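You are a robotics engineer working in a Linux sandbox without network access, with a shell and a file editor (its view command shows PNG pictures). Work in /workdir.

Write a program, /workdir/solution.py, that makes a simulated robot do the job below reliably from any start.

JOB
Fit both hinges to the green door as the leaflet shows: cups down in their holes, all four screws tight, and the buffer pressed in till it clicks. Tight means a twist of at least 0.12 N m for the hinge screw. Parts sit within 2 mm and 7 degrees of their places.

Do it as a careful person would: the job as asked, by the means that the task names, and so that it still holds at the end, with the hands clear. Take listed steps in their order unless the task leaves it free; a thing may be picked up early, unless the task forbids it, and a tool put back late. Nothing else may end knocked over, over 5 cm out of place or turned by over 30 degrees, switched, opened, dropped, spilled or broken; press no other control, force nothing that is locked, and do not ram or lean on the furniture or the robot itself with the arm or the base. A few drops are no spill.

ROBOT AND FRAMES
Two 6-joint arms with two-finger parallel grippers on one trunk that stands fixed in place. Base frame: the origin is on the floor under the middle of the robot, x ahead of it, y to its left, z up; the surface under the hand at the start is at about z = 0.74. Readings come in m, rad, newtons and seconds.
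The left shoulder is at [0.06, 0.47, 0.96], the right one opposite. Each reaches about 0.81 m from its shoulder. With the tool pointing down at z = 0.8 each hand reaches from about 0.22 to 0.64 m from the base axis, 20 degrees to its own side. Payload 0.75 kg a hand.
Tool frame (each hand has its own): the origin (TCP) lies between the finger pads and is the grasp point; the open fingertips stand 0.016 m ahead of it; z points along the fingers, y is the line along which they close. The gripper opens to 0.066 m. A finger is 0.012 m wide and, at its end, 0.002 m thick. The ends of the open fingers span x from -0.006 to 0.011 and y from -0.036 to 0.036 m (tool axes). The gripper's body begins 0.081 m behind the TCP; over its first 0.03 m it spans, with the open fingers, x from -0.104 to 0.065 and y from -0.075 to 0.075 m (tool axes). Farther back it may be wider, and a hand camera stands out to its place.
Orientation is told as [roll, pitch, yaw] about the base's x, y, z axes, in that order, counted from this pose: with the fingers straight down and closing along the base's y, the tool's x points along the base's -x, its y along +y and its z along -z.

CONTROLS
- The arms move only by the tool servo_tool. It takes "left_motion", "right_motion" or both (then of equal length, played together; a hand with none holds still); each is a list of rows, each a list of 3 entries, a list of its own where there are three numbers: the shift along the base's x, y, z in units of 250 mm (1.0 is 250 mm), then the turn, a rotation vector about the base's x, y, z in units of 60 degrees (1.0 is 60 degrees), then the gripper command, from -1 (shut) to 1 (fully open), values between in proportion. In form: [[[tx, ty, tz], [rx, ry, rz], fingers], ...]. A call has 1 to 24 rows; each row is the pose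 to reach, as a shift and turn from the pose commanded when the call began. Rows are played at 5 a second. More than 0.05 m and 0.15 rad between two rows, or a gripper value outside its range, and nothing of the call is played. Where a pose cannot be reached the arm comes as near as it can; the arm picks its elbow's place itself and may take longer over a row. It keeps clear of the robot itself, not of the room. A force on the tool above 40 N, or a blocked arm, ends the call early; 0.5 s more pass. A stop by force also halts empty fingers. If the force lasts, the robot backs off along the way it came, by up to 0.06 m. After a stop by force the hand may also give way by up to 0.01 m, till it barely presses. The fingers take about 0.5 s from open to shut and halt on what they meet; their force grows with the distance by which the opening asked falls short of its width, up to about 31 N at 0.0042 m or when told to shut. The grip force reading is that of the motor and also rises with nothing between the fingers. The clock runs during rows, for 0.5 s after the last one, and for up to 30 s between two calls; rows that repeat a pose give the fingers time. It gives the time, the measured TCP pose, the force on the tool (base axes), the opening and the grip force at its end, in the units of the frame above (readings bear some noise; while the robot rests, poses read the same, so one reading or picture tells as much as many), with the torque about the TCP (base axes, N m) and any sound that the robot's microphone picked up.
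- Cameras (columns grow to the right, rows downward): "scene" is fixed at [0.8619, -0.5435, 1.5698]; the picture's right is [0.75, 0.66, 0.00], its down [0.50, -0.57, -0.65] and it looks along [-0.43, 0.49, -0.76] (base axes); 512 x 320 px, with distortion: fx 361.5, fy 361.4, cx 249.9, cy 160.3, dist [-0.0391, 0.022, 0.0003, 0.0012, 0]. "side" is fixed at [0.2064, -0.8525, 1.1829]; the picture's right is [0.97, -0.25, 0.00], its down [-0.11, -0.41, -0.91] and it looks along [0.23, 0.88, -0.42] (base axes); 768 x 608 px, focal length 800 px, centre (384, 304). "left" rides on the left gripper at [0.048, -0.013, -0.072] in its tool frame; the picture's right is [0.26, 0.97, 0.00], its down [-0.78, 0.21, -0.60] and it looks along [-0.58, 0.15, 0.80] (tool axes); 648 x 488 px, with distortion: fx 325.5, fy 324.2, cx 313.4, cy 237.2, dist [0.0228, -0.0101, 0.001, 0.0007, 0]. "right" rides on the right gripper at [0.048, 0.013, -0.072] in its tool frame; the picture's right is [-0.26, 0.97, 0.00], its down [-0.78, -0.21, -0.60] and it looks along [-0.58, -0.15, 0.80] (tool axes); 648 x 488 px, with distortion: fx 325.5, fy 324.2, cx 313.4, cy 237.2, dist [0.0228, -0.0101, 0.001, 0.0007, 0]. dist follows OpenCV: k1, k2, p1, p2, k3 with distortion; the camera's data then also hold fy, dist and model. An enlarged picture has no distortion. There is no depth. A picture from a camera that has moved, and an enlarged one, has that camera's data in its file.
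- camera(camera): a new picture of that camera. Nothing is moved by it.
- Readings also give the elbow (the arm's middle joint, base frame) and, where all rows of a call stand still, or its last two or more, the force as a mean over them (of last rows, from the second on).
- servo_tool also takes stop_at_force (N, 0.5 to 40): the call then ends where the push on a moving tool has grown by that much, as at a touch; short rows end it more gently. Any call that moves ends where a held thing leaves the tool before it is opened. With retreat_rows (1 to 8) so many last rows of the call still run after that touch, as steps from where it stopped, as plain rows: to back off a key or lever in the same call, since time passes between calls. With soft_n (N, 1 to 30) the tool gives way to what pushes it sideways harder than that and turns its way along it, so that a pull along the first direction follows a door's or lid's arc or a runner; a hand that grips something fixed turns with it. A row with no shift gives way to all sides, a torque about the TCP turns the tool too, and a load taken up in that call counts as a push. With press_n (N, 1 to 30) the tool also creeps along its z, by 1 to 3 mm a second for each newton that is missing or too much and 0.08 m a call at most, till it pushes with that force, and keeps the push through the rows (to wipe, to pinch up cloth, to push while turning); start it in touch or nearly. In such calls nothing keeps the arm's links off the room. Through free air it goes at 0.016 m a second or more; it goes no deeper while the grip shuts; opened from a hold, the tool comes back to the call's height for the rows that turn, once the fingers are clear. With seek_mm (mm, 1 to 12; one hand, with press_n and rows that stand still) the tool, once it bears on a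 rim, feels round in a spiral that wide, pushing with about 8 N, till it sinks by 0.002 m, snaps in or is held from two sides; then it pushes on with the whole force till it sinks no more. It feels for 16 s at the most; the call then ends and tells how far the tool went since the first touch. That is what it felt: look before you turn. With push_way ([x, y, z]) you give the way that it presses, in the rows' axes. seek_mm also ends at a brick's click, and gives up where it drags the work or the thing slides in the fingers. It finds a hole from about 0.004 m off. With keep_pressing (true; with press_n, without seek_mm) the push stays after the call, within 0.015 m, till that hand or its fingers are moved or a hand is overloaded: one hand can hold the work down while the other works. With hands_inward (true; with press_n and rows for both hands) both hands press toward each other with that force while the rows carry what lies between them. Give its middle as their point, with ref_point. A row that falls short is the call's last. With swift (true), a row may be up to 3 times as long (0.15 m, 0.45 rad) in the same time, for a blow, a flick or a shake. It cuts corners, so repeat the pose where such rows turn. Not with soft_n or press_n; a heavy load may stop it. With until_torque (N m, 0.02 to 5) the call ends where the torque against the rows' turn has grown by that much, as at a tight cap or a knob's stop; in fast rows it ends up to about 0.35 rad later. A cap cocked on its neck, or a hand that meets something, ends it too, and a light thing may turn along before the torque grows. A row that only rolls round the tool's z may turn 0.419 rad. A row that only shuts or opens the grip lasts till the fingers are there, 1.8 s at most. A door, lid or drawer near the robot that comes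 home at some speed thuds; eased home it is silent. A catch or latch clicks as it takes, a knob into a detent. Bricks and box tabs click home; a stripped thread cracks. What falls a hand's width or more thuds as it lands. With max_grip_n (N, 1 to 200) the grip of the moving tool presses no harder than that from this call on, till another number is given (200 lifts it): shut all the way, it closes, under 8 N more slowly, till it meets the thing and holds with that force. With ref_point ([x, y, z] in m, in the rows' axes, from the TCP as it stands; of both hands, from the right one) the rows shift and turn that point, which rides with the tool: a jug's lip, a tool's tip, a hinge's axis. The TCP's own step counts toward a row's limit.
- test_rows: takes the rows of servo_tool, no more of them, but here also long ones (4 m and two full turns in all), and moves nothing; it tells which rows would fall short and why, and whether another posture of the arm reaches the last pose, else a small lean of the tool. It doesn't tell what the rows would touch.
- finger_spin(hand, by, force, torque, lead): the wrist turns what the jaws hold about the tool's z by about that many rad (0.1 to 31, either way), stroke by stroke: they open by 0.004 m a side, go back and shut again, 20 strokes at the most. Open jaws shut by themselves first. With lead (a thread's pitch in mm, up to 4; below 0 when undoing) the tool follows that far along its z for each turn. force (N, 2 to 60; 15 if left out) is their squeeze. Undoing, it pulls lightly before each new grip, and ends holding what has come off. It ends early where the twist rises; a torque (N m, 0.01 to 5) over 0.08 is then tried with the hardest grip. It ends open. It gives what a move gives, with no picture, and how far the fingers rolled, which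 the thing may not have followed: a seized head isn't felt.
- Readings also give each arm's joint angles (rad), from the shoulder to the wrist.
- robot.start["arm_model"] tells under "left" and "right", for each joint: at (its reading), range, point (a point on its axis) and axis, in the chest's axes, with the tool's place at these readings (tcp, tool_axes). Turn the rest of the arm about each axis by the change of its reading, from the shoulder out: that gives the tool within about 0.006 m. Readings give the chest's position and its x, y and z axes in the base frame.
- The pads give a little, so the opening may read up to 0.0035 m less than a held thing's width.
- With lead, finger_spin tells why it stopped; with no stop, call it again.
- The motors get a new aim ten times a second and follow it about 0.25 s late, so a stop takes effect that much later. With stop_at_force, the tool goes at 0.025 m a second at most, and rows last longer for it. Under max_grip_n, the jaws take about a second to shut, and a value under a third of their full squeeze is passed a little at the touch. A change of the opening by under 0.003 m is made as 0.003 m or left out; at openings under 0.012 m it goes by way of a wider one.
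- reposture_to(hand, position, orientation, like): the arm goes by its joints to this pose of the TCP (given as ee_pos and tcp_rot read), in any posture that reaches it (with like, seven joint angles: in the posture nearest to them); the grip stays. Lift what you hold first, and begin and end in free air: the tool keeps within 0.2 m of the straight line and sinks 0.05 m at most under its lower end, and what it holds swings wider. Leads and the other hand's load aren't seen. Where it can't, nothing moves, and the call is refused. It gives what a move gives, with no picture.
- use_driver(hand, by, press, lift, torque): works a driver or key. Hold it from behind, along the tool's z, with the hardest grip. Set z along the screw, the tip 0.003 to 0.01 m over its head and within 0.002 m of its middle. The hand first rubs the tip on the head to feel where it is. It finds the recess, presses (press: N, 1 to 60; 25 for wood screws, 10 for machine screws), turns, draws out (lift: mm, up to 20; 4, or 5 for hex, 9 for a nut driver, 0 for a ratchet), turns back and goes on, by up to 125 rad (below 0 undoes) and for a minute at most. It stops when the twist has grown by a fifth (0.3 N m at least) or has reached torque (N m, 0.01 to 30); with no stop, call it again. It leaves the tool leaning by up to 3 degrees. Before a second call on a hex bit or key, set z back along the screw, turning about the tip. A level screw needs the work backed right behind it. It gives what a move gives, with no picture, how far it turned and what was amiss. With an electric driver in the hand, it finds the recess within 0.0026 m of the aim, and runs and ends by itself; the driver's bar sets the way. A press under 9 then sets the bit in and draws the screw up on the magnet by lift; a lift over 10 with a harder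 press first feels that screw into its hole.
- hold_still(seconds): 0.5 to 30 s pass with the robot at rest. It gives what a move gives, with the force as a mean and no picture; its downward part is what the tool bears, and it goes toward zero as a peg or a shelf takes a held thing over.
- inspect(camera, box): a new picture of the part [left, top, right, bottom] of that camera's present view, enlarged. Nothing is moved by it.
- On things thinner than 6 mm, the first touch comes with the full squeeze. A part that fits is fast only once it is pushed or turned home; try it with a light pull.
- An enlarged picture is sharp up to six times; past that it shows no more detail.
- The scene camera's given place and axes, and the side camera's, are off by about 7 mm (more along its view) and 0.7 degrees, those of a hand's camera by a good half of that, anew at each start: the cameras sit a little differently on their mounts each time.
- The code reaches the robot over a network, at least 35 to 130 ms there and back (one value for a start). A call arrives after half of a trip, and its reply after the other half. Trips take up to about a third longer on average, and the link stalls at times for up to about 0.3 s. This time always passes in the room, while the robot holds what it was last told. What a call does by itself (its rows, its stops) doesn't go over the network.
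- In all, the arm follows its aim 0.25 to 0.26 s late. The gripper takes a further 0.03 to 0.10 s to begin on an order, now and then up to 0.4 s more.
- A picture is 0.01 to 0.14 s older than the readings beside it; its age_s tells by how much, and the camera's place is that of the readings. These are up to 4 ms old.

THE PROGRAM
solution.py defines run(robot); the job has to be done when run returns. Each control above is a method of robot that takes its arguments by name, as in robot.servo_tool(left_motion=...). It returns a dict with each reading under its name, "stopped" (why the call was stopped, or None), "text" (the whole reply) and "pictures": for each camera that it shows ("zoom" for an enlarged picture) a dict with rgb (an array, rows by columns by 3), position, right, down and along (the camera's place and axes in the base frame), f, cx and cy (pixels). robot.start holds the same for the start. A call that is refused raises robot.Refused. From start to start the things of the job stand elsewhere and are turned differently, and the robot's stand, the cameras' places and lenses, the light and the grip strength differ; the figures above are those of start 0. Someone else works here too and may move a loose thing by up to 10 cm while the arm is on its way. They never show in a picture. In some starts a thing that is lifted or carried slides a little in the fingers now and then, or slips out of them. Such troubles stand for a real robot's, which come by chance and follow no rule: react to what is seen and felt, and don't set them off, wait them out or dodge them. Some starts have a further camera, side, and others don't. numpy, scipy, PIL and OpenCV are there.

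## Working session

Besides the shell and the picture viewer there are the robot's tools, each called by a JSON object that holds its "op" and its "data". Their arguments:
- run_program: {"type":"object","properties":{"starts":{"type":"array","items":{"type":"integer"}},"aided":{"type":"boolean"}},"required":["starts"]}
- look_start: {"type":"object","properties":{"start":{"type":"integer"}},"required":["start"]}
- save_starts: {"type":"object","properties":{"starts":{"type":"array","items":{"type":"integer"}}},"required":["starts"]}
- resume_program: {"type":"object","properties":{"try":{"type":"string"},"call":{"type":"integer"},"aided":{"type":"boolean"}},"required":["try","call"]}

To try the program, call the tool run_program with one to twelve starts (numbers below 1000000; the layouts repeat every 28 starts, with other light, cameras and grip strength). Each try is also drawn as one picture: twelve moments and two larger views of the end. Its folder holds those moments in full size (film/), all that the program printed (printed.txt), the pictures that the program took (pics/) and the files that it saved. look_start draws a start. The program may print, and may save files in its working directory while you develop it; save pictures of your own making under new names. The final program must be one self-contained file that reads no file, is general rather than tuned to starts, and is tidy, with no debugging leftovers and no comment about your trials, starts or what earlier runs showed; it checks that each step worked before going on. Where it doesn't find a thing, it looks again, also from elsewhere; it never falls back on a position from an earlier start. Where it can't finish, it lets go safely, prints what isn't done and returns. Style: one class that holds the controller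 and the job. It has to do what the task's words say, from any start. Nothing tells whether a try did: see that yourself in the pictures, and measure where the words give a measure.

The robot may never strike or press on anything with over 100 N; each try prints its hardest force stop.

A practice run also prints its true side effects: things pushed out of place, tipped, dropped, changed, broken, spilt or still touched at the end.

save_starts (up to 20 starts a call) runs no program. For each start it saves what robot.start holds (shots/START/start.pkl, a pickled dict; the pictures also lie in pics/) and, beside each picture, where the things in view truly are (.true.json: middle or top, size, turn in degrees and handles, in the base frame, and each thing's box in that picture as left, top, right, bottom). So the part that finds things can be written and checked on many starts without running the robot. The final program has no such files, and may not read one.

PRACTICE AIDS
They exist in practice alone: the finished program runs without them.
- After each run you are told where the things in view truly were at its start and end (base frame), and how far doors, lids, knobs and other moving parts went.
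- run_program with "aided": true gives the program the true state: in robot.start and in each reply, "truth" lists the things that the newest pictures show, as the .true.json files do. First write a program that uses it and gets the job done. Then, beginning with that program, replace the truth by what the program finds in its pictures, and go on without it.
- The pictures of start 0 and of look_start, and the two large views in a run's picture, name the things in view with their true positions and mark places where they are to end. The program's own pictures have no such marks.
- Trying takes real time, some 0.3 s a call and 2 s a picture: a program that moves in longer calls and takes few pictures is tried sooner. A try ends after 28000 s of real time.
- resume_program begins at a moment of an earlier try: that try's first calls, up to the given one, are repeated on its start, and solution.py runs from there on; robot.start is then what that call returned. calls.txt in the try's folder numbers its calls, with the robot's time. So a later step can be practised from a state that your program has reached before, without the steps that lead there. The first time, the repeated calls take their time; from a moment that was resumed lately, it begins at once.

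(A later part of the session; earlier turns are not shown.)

```bash
cd /workdir && cat src/a_geometry.py src/b_shapes.py
```

```text
"""Fit two concealed hinges, their four screws and a buffer to the green door.

The hand cameras find everything by matching shapes, and the door serves as the target on
which both arms are calibrated.  Whatever one grip cannot bring to its place is laid down on
the door and taken again, by either arm.  Screws are stood in their pilot holes with the
fingers and run in with the electric driver, which starts when it is pushed.

Poses are 4 x 4 matrices in the base frame, lengths are in metres, shapes are drawn in mm.
"""
from collections import Counter
from contextlib import suppress
from types import SimpleNamespace as Record

import cv2
import numpy as np
from numpy.linalg import inv, norm
from scipy.ndimage import distance_transform_edt, minimum_filter1d
from scipy.optimize import least_squares
from scipy.spatial import ConvexHull
from scipy.spatial.transform import Rotation

MM, DEG = 1e-3, np.pi / 180
UP, LEVEL = np.array([0.0, 0.0, 1.0]), np.array([1.0, 1.0, 0.0])
TABLE = 0.74


# ---------------------------------------------------------------------------------- geometry

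def shift(*offset):
    pose = np.eye(4)
    pose[:3, 3] = np.hstack(offset)
    return pose


def turn(*vector):
    pose = np.eye(4)
    pose[:3, :3] = cv2.Rodrigues(np.hstack(vector).astype(float))[0]
    return pose


def rx(angle):
    return turn(angle, 0, 0)


def ry(angle):
    return turn(0, angle, 0)


def rz(angle):
    return turn(0, 0, angle)


def twist(x):
    """Pose from a rotation vector and a shift."""
    return shift(x[3:]) @ turn(x[:3])


def untwist(pose):
    return np.r_[Rotation.from_matrix(pose[:3, :3]).as_rotvec(), pose[:3, 3]]


def carry(pose, points):
    return np.asarray(points, float) @ pose[:3, :3].T + pose[:3, 3]


def offset(a, b, point=(0, 0, 0)):
    """Shift of a riding point, then turn, in base axes, that lead from pose a to pose b."""
    return np.r_[carry(b, point) - carry(a, point), untwist(b @ inv(a))[:3]]


def heading(pose):
    return np.arctan2(pose[1, 0], pose[0, 0])


def angle_between(a, b):
    """Angle between the z axes of two poses."""
    return np.arccos(min(a[:3, 2] @ b[:3, 2], 1))


def circle(count):
    return np.arange(count) * 2 * np.pi / count


def box_distance(points, pose, half):
    d = abs((points - pose[:3, 3]) @ pose[:3, :3]) - half
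    return norm(np.maximum(d, 0), axis=-1) + np.minimum(d.max(-1), 0)


# -------------------------------------------------------------------------------------- arms

SIDES = {"left": 1, "right": -1}
SHOULDER = np.array([0.06, 0.47, 0.96])
ELBOW, FOREARM, HAND = np.array([0.05955, 0.0, 0.3]), 0.3, 0.1997
ELBOW_SET = np.arctan2(ELBOW[0], ELBOW[2])
LOWEST = np.array([-3.054, -1.815, 0.035, -3.054, -1.8326, -3.054])
HIGHEST = np.array([3.054, 1.2217, 3.1067, 3.054, 2.199, 3.054])
JOINT_AXES = (2, 1, 1, 2, 1, 2)
MASSES = ((0.8, (0.02, 0, 0.2)), (0.32, (0, 0, 0.1)), (0.41, (0, 0, 0.05)),
          (0.12, (0, 0, 0.05)), (0.6, (-0.015, 0, -0.095)))
GIVE = np.array([3, 3.05, 2.8, 5, 5, 5]) * 1e-3          # rad per N m at each joint
PARKED = np.array([0.1, -0.9, 2.3, 0.0, 1.3, 0.0])
DOWN = ry(np.pi)                                         # the tool with its fingers down
CAMERA = {"left": twist([-0.5439, -0.4187, 1.2643, 0.04828, -0.01277, -0.07266]),
          "right": twist([-0.4485, -0.5827, 1.7593, 0.04824, 0.01277, -0.07203])}
OPEN, PAD = 0.066, 0.0035                                # widest opening; pads' middle in x
BODY = [(shift(-0.03, 0, 0.805), np.array([0.22, 0.66, 0.035]))] + [
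    (shift(0.06, y, 0.9), np.array([0.08, 0.08, 0.1])) for y in (-0.47, 0.47)]


def senses(side):
    return np.array([-side, 1, 1, -side, 1, -side])


def frames(side, joints):
    """Poses of the six links for any stack of joint angles; the last one is the tool."""
    angles = np.asarray(joints) * senses(side)
    origins = (SHOULDER * [1, side, 1], 0 * UP, ELBOW, 0.2 * UP, 0.1 * UP, HAND * UP)
    pose, poses = np.eye(4), []
    for j, (axis, origin) in enumerate(zip(JOINT_AXES, origins)):
        link = np.tile(shift(origin), angles.shape[:-1] + (1, 1))
        a, b = (axis + 1) % 3, (axis + 2) % 3
        link[..., a, a] = link[..., b, b] = np.cos(angles[..., j])
        link[..., b, a] = np.sin(angles[..., j])
        link[..., a, b] = -link[..., b, a]
        pose = pose @ link
        poses.append(pose)
    return poses


def forward(side, joints):
    return frames(side, joints)[-1]


def jacobian(side, joints, point=(0, 0, 0), link=5):
    poses = np.array(frames(side, joints))
    axes = poses[range(6), :3, JOINT_AXES] * senses(side)[:, None]
    axes[link + 1:] = 0
    return np.hstack([np.cross(axes, carry(poses[link], point) - poses[:, :3, 3]), axes]).T


def gravity(side, joints, load):
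    """Torque of the arm's own weight and its load about each joint."""
    masses = [*enumerate(MASSES, 1), (5, (load, (0, 0, 0)))]
    return sum(-9.81 * m * jacobian(side, joints, at, link)[2] for link, (m, at) in masses)


def nearest(side, tool, joints):
    """Joint angles for a tool pose close to the given ones."""
    for _ in range(6):
        jac = jacobian(side, joints)
        error = offset(forward(side, joints), tool)
        joints = joints + np.linalg.solve(jac.T @ jac + 1e-6 * np.eye(6), jac.T @ error)
    return joints


def inverse(side, tools):
    """Both wrist postures for a stack of tool poses, and how awkward each one is."""
    x, y, z = np.moveaxis(tools[..., :3, 3] - HAND * tools[..., :3, 2] - SHOULDER * [1, side, 1], -1, 0)
    upper, waist = norm(ELBOW), np.arctan2(y, x)
    bend = np.arccos(np.clip((x * x + y * y + z * z - upper ** 2 - FOREARM ** 2) / (2 * upper * FOREARM), -1, 1))
    lift = np.arctan2(np.hypot(x, y), z) - np.arctan2(FOREARM * np.sin(bend), upper + FOREARM * np.cos(bend))
    c, s, cp, sp = np.cos(waist), np.sin(waist), np.cos(lift + bend), np.sin(lift + bend)
    forearm = np.stack([c * cp, s * cp, -sp, -s, c, 0 * c, c * sp, s * sp, cp], -1).reshape(x.shape + (3, 3))
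    m = forearm @ tools[..., :3, :3]
    joints = np.array([np.stack([waist, lift - ELBOW_SET, bend + ELBOW_SET,
                                 np.arctan2(k * m[..., 1, 2], k * m[..., 0, 2]),
                                 k * np.arccos(np.clip(m[..., 2, 2], -1, 1)),
                                 np.arctan2(k * m[..., 2, 1], -k * m[..., 2, 0])], -1)
                       for k in (1, -1)]) * senses(side)
    room = (np.minimum(joints - LOWEST, HIGHEST - joints) + [0, 0.1, 1, 0, 0, 0]).min(-1)
    strain = (shortfall(bend, 1.0, 0.4) * 2 + shortfall(np.pi - bend, 0.9, 0.5)
              + shortfall(room, 0.4, 0.14) + shortfall(abs(joints[..., 4]), 0.5, 0.22))
    return joints, strain


def shortfall(value, easy, least):
    """Cost that is zero above easy, one at least and infinite below it."""
    return np.where(value < least, np.inf, (np.maximum(easy - value, 0) / (easy - least)) ** 2)


def hand_balls(opening):
    """Spheres (x, y, z, radius) in the tool frame that cover the fingers, gripper and camera."""
    balls = [[tip + (root - tip) * f, s * (opening / 2 + 0.001 + 0.016 * f), 0.015 - 0.069 * f, 0.0002 + 0.0145 * f]
             for s in (1, -1) for tip, root in ((-0.001, -0.02), (0.008, 0.021))
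             for f in (0, 0.07, 0.15, 0.25, 0.38, 0.52, 0.68, 0.85, 1)]
    balls += [[x, s * (opening / 2 + 0.017), -0.069, 0.019] for x in (-0.01, 0.01) for s in (1, -1)]
    balls += [[x, y, -0.09, 0.023] for x in (-0.007, 0.007) for y in np.linspace(-0.064, 0.064, 8)]
    balls += [[0.052, y, -0.086, 0.021] for y in (-0.013, 0.013)]
    balls += [[x, y, z, 0.024] for x, z in ((-0.098, -0.117), (-0.076, -0.128), (-0.052, -0.128))
              for y in (-0.01, 0.01)]
    return np.array(balls + [[-0.008, 0, -0.118, 0.035], [0, 0, -0.155, 0.037], [0, 0, -0.195, 0.039]])


def spread(poses, balls):
    return balls[:, :3] @ np.swapaxes(poses[..., :3, :3], -1, -2) + poses[..., None, :3, 3]


def clearance(side, joints, balls, boxes):
    """Least distance of hand and forearm from the table and the boxes, for each posture."""
    poses = frames(side, joints)
    forearm = np.array([[0, 0, z, 0.036] for z in np.arange(0.04, 0.29, 0.04)])
    points = np.concatenate([spread(poses[5], balls), spread(poses[2], forearm)], -2)
    radii = np.r_[balls[:, 3], forearm[:, 3]]
    distance = points[..., 2] - TABLE
    for pose, half in BODY + boxes:
        close = ((points - pose[:3, 3]) ** 2).sum(-1) < (norm(half) + 0.08) ** 2
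        distance[close] = np.minimum(distance[close], box_distance(points[close], pose, half))
    return (distance - radii).min(-1)


def between(a, b, step):
    """Postures on the way from a to b; while the wrist is nearly straight, only its pitch moves."""
    pitch = np.linspace(a[4], b[4], 100)
    progress = np.r_[0, np.cumsum(np.clip(abs(pitch[1:]) - 0.11, 1e-4, 0.15))]
    path = a + np.outer(progress / progress[-1], b - a)
    path[:, 4] = pitch
    length = np.r_[0, np.cumsum(abs(np.diff(path, axis=0)).max(1) + 1e-9)]
    marks = np.linspace(0, length[-1], int(length[-1] / step) + 2)[1:]
    return np.array([np.interp(marks, length, angles) for angles in path.T]).T


def paced(side, corners, balls, room):
    """Postures, one a row, along a path: slow where there is little room, and resting at its corners."""
    rows = []
    for a, b in zip(corners, corners[1:]):
        path = np.vstack([a, between(a, b, 0.01)])
        sweeps = norm(np.diff(spread(forward(side, path), balls), axis=0), axis=2).max(1)
        allowed = np.clip(0.6 * minimum_filter1d(room(path[1:]), 15), 0.015, 0.07)
        times = np.cumsum(np.maximum(sweeps / allowed, abs(np.diff(path, axis=0)).max(1) / 0.09))
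        rows += [*path[1 + np.searchsorted(times, np.arange(1, times[-1]))], b, b]
    return rows[:-1]


def route(start, goal, room, rng, margin=0.03):
    """Corners of a free path in joint space, found with two random trees, or None."""
    ends = np.array([start, goal])
    tight = room(ends) - 0.002

    def free(a, b):
        joints = between(a, b, 0.02)
        needed = (tight + 0.09 * abs(joints[:, None] - ends).max(2)).min(1)
        return (room(joints) > np.minimum(needed, margin)).all()

    def branch(tree, i):
        return [] if i < 0 else branch(tree, tree[i][1]) + [tree[i][0]]

    if free(start, goal):
        return [start, goal]
    trees = [[(start, -1)], [(goal, -1)]]
    for count in range(1200):
        scatter = rng.normal(0, 0.15 + count / 1000, 6) * [0.5, 1, 1, 1, 1, 1] - [0, 0.15, 0.1, 0, 0, 0]
        new = np.clip(start + (goal - start) * rng.random() + scatter, LOWEST + 0.15, HIGHEST - 0.15)
        new[2] = np.clip(new[2], 0.6, 2.75)
        for second, tree in enumerate(trees[::1 - 2 * (count % 2)]):
            i = np.argmin(norm([node - new for node, _ in tree], axis=1))
            step = new - tree[i][0]
            new = new if second else tree[i][0] + step * min(1, 0.6 / abs(step).max())
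            new[4] = np.copysign(max(abs(new[4]), 0.3), new[4])
            if not free(tree[i][0], new):
                break
            tree.append((new, i))
        else:
            path = branch(trees[0], len(trees[0]) - 1) + branch(trees[1], len(trees[1]) - 1)[-2::-1]
            corners = [0]
            while corners[-1] < len(path) - 1:
                i = corners[-1]
                corners.append(next(j for j in range(len(path) - 1, i, -1) if j == i + 1 or free(path[i], path[j])))
            return [path[i] for i in corners]
    return None


# ------------------------------------------------------------------------------------ shapes

def lathe(*profile, at=(0, 0), sides=24):
    """Corners of a body turned about z from (radius, height) pairs."""
    return MM * np.array([[at[0] + r * np.cos(a), at[1] + r * np.sin(a), z]
                          for r, z in profile for a in circle(sides)])


def cuboid(xs, ys, zs, rounding=0.0):
    corners = np.array([[x, y, z] for x in xs for y in ys for z in zs], float)
    bulge = np.vstack([np.eye(3), (1 - np.eye(3)) * 0.707]) - 1
    points = corners[:, None] + np.sign(corners - corners.mean(0))[:, None] * rounding * bulge
    return MM * np.unique(points.reshape(-1, 3), axis=0)


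def pinches(frames, leans, width, opening, depth, flips=(1, -1), cost=0.0, fine=True, slant=0.0):
    """Grips across each frame's y, the fingers leaning from its -z toward its x.

    With flip 1 the camera rides on the side of the frame's z, with -1 on the other.  Only fine
    grips serve to put a thing in its final place; the camera has to see that place past the thing.
    """
    point = np.array([PAD, 0, depth * MM])
    return [Record(tool=frame @ ry(-lean * DEG) @ DOWN @ rz(np.pi * (flip * (lean or 1) > 0)) @ shift(-point),
                   point=point, span=width * MM, opening=opening * MM, cost=cost + slant * (lean - leans[0]) ** 2,
                   fine=fine and (flip > 0 or abs(lean) < 50 or norm(frame[:3, 3]) < 0.02))
            for frame in frames for lean in leans for flip in flips]


def any_way(middle, rest, width, opening, depth):
    """Rough grips from all sides on a small thing that lies on its side; slanted ones cost more."""
    return [grip for angle in circle(16) for grip in
            pinches([shift(0, 0, middle * MM) @ inv(rest) @ rz(angle)], (0, 20, 40, 55), width, opening, depth,
                    cost=0.8 + 1.2 * np.sin(2 * angle) ** 2 + 0.5 * np.sin(angle) ** 2, fine=False)]


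def by_the_stem(width):
    """Rough grips on a small thing that stands on its head."""
    return pinches([shift(0, 0, 0.004)], (125, 135, 145, 160, 180), width, 24, 13, fine=False)


def touches():
    """Tool poses that rest the lowest edge of the shut fingertips on the origin."""
    result = []
    for lean in both_ways(8, 16, 24, 32, 40) + [0, 48]:
        point = np.array([PAD + 0.005 * np.sign(lean), 0, 0.016])
        result += [Record(tool=rz(azimuth) @ DOWN @ ry(-lean * DEG) @ shift(-point), point=point, cost=abs(lean) / 60)
                   for azimuth in circle(16)]
    return result


def shape(name, look, parts, marks=(), spacing=1.5 * MM, middle=None, flat=False, **more):
    """A rigid thing made of convex parts, with outlines (marks) drawn on its faces.

    Its edges are kept as points with their direction and the normals of the two faces there.
    """
    rows, planes = [], []

    def add(a, b, first, second, outward, sharp):
        count = max(1, round(norm(b - a) / spacing))
        along = (b - a) / norm(b - a)
        outward = outward - along * (outward @ along)
        rows.extend(np.r_[a + (b - a) * (i + 0.5) / count, along, first, second, outward / norm(outward), sharp]
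                    for i in range(count))

    for part in parts:
        hull = ConvexHull(part)
        planes.append(np.unique(hull.equations.round(6), axis=0))
        for i, (corners, neighbours) in enumerate(zip(hull.simplices, hull.neighbors)):
            for k, j in enumerate(neighbours):
                first, second = hull.equations[[i, j], :3]
                a, b = part[np.delete(corners, k)]
                if j > i and first @ second < 0.9999:
                    add(a, b, first, second, a - part.mean(0), look != "brass" and first @ second < 0.5)
    for outline, normal in marks:
        for a, b in zip(outline, np.roll(outline, -1, 0)):
            add(a, b, normal, normal, outline.mean(0) - a, True)
    rows, corners = np.array(rows), np.vstack(parts)
    far = ((rows[:, :3] - rows[:, :3].mean(0)) ** 2).sum(1)
    hull = [rows[0, :3]]
    for _ in range(40):
        hull.append(rows[norm(rows[:, None, :3] - hull, axis=2).min(1).argmax(), :3])
    return Record(name=name, look=look, flat=flat, spacing=spacing, parts=parts, marks=list(marks), planes=planes, corners=corners, hull=np.array(hull),
                  points=rows[:, :3], along=rows[:, 3:6], first=rows[:, 6:9], second=rows[:, 9:12],
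                  outward=rows[:, 12:15], sharp=rows[:, 15] > 0, weights=0.5 + 0.5 * far / far.mean(),
                  middle=np.array(middle) * MM if middle else (corners.min(0) + corners.max(0)) / 2,
                  size=norm(np.ptp(corners, axis=0)),
                  boxes=[(shift((p.min(0) + p.max(0)) / 2), np.ptp(p, axis=0) / 2) for p in parts], **more)


def resting(kind, attitude, x, y, level):
    """Pose of a thing turned as given, its middle over x, y and its lowest point on a level."""
    middle = carry(attitude, kind.middle)
    return shift(x - middle[0], y - middle[1], level - carry(attitude, kind.corners)[:, 2].min()) @ attitude


def attitudes(*angles):
    """Attitudes from a tilt and a roll about the thing's own z, in degrees."""
    return [ry(lean * DEG) @ rz(roll * DEG) for lean, roll in angles]


def both_ways(*leans):
    return [sense * lean for lean in leans for sense in (1, -1)]


BOARD = 0.018                                             # thickness of the door and the flat blocks
CUPS = [shift(0.107, y, 0) for y in (-0.1148, 0.1148)]    # in the door's frame: x to its hinge edge
EYES = [np.array([-0.0095, y, 0]) for y in (-0.024, 0.024)]   # screw holes in the hinge's frame
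CUP_DEPTH, CUP_RADIUS = 0.0115, 0.0177
PILOTS = [cup @ shift(eye) for cup in CUPS for eye in EYES]
BUFFER_HOLE = shift(-0.105, 0, 0)
PUSHES = [Record(at=np.array(at), way=-LEVEL * at / norm(at[:2]), hook=False) for at in (     # for a fingertip, through the door's middle
    *((0.107, y, -0.008) for y in both_ways(0.1148)), *((-0.146, y, -0.011) for y in (-0.06, 0, 0.06)),
    *((x, y, -0.011) for x in (-0.09, 0, 0.09) for y in both_ways(0.2145)))]
PUSHES += [Record(at=np.array([-0.104, 0, -0.004]), way=np.array([-1.0, 0, 0]), hook=True)]     # its edge in the buffer's hole
PATCHES = [cuboid((-36, -5), (-171, -96), (0, 0))] + [     # the door's label and its large holes
    lathe((24, 0)) + cup[:3, 3] for cup in CUPS]
RECESS = np.array([0, 0, 0.015])                          # where the bit's tip bears in a screw
TIGHT, HOME = -0.0115, -0.0095                            # depth of the tips of a tight screw and the pressed buffer
BLADE = np.array([-0.0202, 0, 0])                         # the rim of a hinge's flange, opposite its arm
BUFFER_TOP = np.array([0, 0, 0.02])
MOUTH = np.array([0, 0, 0.064])                           # of the driver's hole, in the tool block's frame

DOOR = shape(
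    "door", "green", [cuboid((-130, 130), (-198.5, 198.5), (-18, 0))],
    [(lathe((17.7, 0), sides=48) + cup[:3, 3], UP) for cup in CUPS]
    + [(lathe((2.6, 0), sides=12) + carry(cup, eye), UP) for cup in CUPS for eye in EYES]
    + [(lathe((4, 0), sides=16) + BUFFER_HOLE[:3, 3], UP)], spacing=2.5 * MM, flat=True, wells=[cup[:3, 3] for cup in CUPS])

HINGE = shape(
    "hinge", "any",
    [cuboid((11, 25.7), (-8.5, 8.5), (16.1, 74), 2.2),
     carry(shift(0.006, 0, 0) @ ry(20 * DEG), cuboid((-3.5, 3.5), (-6.8, 6.8), (0, 24))),
     lathe((15.6, -11.5), (17.1, -10), (17.1, 0), sides=32), lathe((20.2, 0), (20.2, 1.5), sides=32),
     cuboid((-18.1, -0.8), (17, 32.8), (0, 1.5)), cuboid((-18.1, -0.8), (-32.8, -17), (0, 1.5)),
     cuboid((-18.1, -13.8), (-17, 17), (0, 1.5))],
    [(lathe((3.5, 1.5), sides=16) + eye, UP) for eye in EYES] + [(lathe((14.3, 1.5), sides=32), UP)]
    + [(carry(shift(0.011, 0, z) @ ry(90 * DEG), lathe((3.4, 0), sides=16)), np.array([-1.0, 0, 0])) for z in (0.0378, 0.058)],
    rests=attitudes((0, 0), (90, 0), (90, 47), (90, -47), (114, 180)), places={0: 1.5, 1: 0},
    leanings=attitudes(*((13, roll) for roll in range(0, 360, 60)), (60, 0), (75, 0), (70, 47), (70, -47), (100, 180), (130, 180),
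                       *((107, roll) for roll in range(-90, 91, 30))),
    spins=both_ways(0, 12), round=False, mass=0.08, lift=0.035, back=0.05, wobble=0.07, reach=1.3, least=0.38,
    grips=pinches([shift(0.0184, 0, 0.058)], range(-85, 86, 10), 17, 44, 7)
    + pinches([shift(0.0184, 0, 0.058)], [*range(-145, -34, 10), *range(35, 106, 10)], 17, 44, 12, cost=0.3)
    + pinches([shift(0.0184, 0, 0.062) @ rz(90 * DEG)], range(-85, 86, 10), 17, 44, 7, cost=0.4)
    + pinches([shift(0.0184, 0, 0.058) @ rz(roll * DEG) for roll in (43, -43)], range(35, 116, 10), 19, 44, 11, fine=False)
    + pinches([shift(0, 0, -0.005) @ rx(90 * DEG) @ ry(90 * DEG)], range(80, 281, 20), 13, 32, 23, cost=1.2, fine=False)
    + pinches([shift(0, 0, -0.007) @ rz(roll * DEG) for roll in (0, 43, -43)], both_ways(115, 135, 155), 34, 52, 10, cost=1.5, fine=False)
    + pinches([shift(0, 0, -0.007) @ rz(roll * DEG) @ rx(skew * DEG)
               for roll, skew in ((65, -15), (-65, 15), (22, -15), (-22, 15), (22, 0), (-22, 0))],
              (115, 135, 155), 34, 62, 12, cost=2, fine=False)
    + pinches([shift(0.0184, 0, 0.036) @ rz(roll * DEG) for roll in (0, 43, -43)], (55, 75, 90), 19, 36, 11, cost=0.7, fine=False))

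SCREW = shape(
    "screw", "brass", [lathe((5.5, 13), (5.5, 15.8), (4.3, 17)), lathe((2.2, 0), (2.9, 0.9), (2.9, 13))],
    spacing=0.7 * MM, rests=[ry(76.7 * DEG), ry(np.pi)], places={0: 0}, spins=range(0, 360, 15), round=True, mass=0,
    leanings=[np.eye(4)], mouth=(-0.0028, 0.0007), sink=0.0013, wobble=0.2, reach=0.6, least=0.45, lift=0.025, back=0.035,
    grips=pinches([shift(0, 0, 0.0145)], range(32, 53, 5), 10, 24, 13, (-1,), slant=0.011)
    + pinches([shift(0, 0, 0.0145) @ rx(skew * DEG) for skew in both_ways(14)], range(32, 53, 5), 10, 24, 13, (-1,), 0.8, slant=0.011)
    + any_way(9, ry(76.7 * DEG), 12.5, 27, 13.5) + by_the_stem(4.5))

BUFFER = shape(
    "buffer", "white", [lathe((8, 9.5), (8, 16.5), (5.8, 20)), lathe((3, 0), (4, 2), (4, 9.5))],
    spacing=0.9 * MM, rests=[ry(90 * DEG), ry(np.pi)], places={0: 0}, spins=range(0, 360, 15), round=True, mass=0,
    leanings=[np.eye(4)], mouth=(-0.012, -0.0018), sink=0.004, wobble=0.2, reach=0.6, least=0.45, lift=0.025, back=0.035,
    grips=pinches([shift(0, 0, 0.014)], range(35, 71, 5), 14, 28, 12, (-1,), slant=0.002)
    + any_way(11, ry(90 * DEG), 15, 30, 12) + by_the_stem(6.5))

DRIVER = shape(
    "driver", "any",
    [cuboid((-21, 21), (-21, 21), (112.3, 220.4), 5.5), lathe((7.5, 86), (15, 100), (15, 112.3)),
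     cuboid((-31.3, 21), (-3.7, 3.7), (98, 106)), lathe((0.8, 0), (3.1, 6), (3.1, 86), sides=12)],
    [(MM * np.array([[-13.5, y, 125.4], [13.5, y, 125.4], [13.5, y, 190.5], [-13.5, y, 190.5]]),
      np.array([0, y / 21, 0])) for y in (-21, 21)],
    spacing=2 * MM, middle=(0, 0, 150), rests=[ry(90 * DEG), rx(90 * DEG), rx(-90 * DEG)], places={0: 0}, spins=both_ways(0, 5, 12, 24), round=False, mass=0.37,
    leanings=[], wobble=0.09, reach=2, least=0.42, lift=0.03, back=0.05,
    grips=[grip for spin, cost in ((0, 0), (90, 0.5)) for flip in (1, -1)
           for lean, more in ((55, 1), (65, 0.25), (75, 0), (85, 0.6), (95, 0.6), (110, 0.6), (125, 0.6))
           for grip in pinches([shift(0, 0, 0.15) @ rz(spin * DEG)], both_ways(lean), 42, 66, 6, (flip,), cost + more)])

HANDLE = lathe(*((17, z) for z in range(114, 220, 20)), sides=8)          # points within the driver's handle
BIT = shape("bit", "any", DRIVER.parts, spacing=0.8 * MM, flat=True)      # for close views of the driver's front
FLANGE = shape("flange", "any", HINGE.parts, HINGE.marks, 0.8 * MM, flat=True)
HOLE = shape("hole", "any", [lathe((4, -0.05), (4, 0), sides=32)], spacing=0.4 * MM)
EDGE = shape("edge", "green", DOOR.parts, spacing=MM, flat=True)
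RIM = Record(planes=[ConvexHull(carry(shift(-0.005, 0, 0), lathe((36, -2), (36, 4)))).equations])
BLOCK_ALONE = shape("block", "any", [cuboid((-35, 35), (-137, 53), (-6, 64))], [(lathe((5, 64)), UP)], spacing=2 * MM)
TOOL_BLOCK = shape("tool block", "tan", BLOCK_ALONE.parts + [lathe((16, 64), (16, 190), at=(0, -84), sides=8)], spacing=1)
HINGE_BLOCK = shape("hinge block", "tan", [cuboid((-100, 100), (-55, 55), (0, 18))], spacing=4 * MM, flat=True, wells=[(-0.05, 0, 0), (0.05, 0, 0)])
SCREW_BLOCK = shape("screw block", "tan", [cuboid((-70, 70), (-45, 45), (0, 18))], spacing=4 * MM, flat=True, wells=[])
LEAFLET = shape("leaflet", "white", [carry(ry(-61 * DEG), cuboid((0, 305), (-204, 204), (-4, 0))),
                                     cuboid((0, 170), (-204, 204), (0, 3))], spacing=6 * MM)
LEAFLET.boxes[0] = ry(-61 * DEG) @ shift(0.152, 0, -0.03), np.array([0.155, 0.205, 0.032])
TRIES, STEPS = 12, 150                                    # failures allowed in each step of the job; steps in all
FIRMLY, LIGHTLY = 200, 6                                  # limits of the grip's force
DRAW = 0.09                                               # lift that frees the driver from its block and the hinges
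OVERHANG = 0.105                                          # the farthest that the door is drawn toward the table's edge
REGRIP = 2.5                                              # cost of laying a thing down and taking it again
SURVEY = ((0.5, 0.0, -45, 15, 0), (0.62, 0.15, -30, 20, 1.5), (0.68, 0.38, -10, 20, -1.5), (0.45, 0.5, 20, 5, 0),
          (0.42, 0.22, -45, 5, 2.3))                      # for the left arm: x, y, azimuth, tilt, wrist roll
CLOSER = ((0.08, 0.1, 50, 0), (0.05, 0, 45, 2.4), (-0.06, 0.08, 30, -2.4))     # on the door: x, y, tilt, wrist roll
SPOTS = [(x, y) for x in (-0.09, -0.04, 0.02) for y in (-0.16, -0.11, -0.06, 0, 0.05, 0.11, 0.16)
         if norm([x + 0.105, y]) > 0.04 and (x < -0.05 or y > -0.08)]     # on the door, clear of holes and label


def search(*radii):
    """Sideways offsets at which to feel for a hole: its middle a few times, then rings round it."""
    return [0 * UP] * 4 + [carry(rz(angle), [far, 0, 0]) for i, far in enumerate(radii) for angle in circle(6 + 4 * i)]


def overreach(door):
    """By how much a cup, or the wrist of a hand that puts a hinge into it, lies beyond the nearer arm's easy reach."""
    return max(norm(abs(carry(door @ cup, point)[:2]) - SHOULDER[:2]) - reach
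               for cup in CUPS for point, reach in ((0 * UP, 0.685), ([-0.18, 0, 0], 0.551)))


def unseen(height):
    """Stands in for all that has not been seen yet, up to a height over the table."""
    return new(shape("unseen", "any", [cuboid((350, 1300), (-900, 900), (0, height / MM))], spacing=1), shift(0, 0, TABLE))


def new(kind, pose):
    """A thing; seat is its place in the door's frame once it is fitted."""
    return Record(kind=kind, pose=pose, seat=None, pushed=False, fast=False, lost=False, stranded=False, misses=0, tried=[], score=0)


def shaded(kind):
    """A kind as it is to be seen from the side, where the buffer is no brighter than its background."""
    return Record(**{**vars(kind), "look": "any"}) if kind is BUFFER else kind


def canonical(kind, pose):
    """A round thing's pose, rolled so that its x points down as far as it can."""
    return pose @ rz(np.arctan2(-pose[2, 1], -pose[2, 0])) if kind.round else pose


def at_rest(kind, pose):
    """The pose turned exactly to the usual way of resting that it is close to, or None."""
    pose = canonical(kind, pose)
    middle = carry(pose, kind.middle)
    for rest in kind.rests:
        tilt = np.cross(pose[:3, :3] @ rest[2, :3], UP)
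        if norm(tilt) < kind.wobble and pose[2, :3] @ rest[2, :3] > 0:
            return shift(middle) @ turn(tilt) @ shift(-middle) @ pose
    return None


def rolled(pose, degrees=range(0, 360, 15)):
    return np.array([pose @ rz(angle * DEG) for angle in degrees])


def stances(thing):
    """Poses in which a thing may be gripped: one that stands turns into the closing fingers."""
    pose = canonical(thing.kind, thing.pose)
    spins = np.array(thing.kind.spins if abs(pose[2, 2]) > 0.95 else [0])
    return rolled(pose, spins), (not thing.kind.round) * abs(spins) / 15


def behind(thing):
    """Poses in which a tilted hinge stands on the table just beyond a thing, as seen from the nearer shoulder."""
    x, y, _ = carry(thing.pose, thing.kind.middle)
    azimuth = np.arctan2(y - np.copysign(SHOULDER[1], y), x - SHOULDER[0])
    poses = [rz(azimuth + swing * DEG) @ shift(0.018, 0, 0) @ ry(-tilt * DEG) @ shift(-BLADE)
             for swing in (0, 15, -15) for tilt in (52, 60, 70)]
    return np.array([shift(x, y, TABLE - carry(pose, HINGE.corners)[:, 2].min()) @ pose for pose in poses])


def runs(kind, tools, lift):
    """For each tool pose at a thing: that pose, the pose drawn back, and the pose lifted."""
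    return np.stack([shift(0, 0, 0.004) @ tools, shift(0, 0, 0.004) @ tools @ shift(0, 0, -kind.back),
                     shift(0, 0, lift) @ tools], -3)
```

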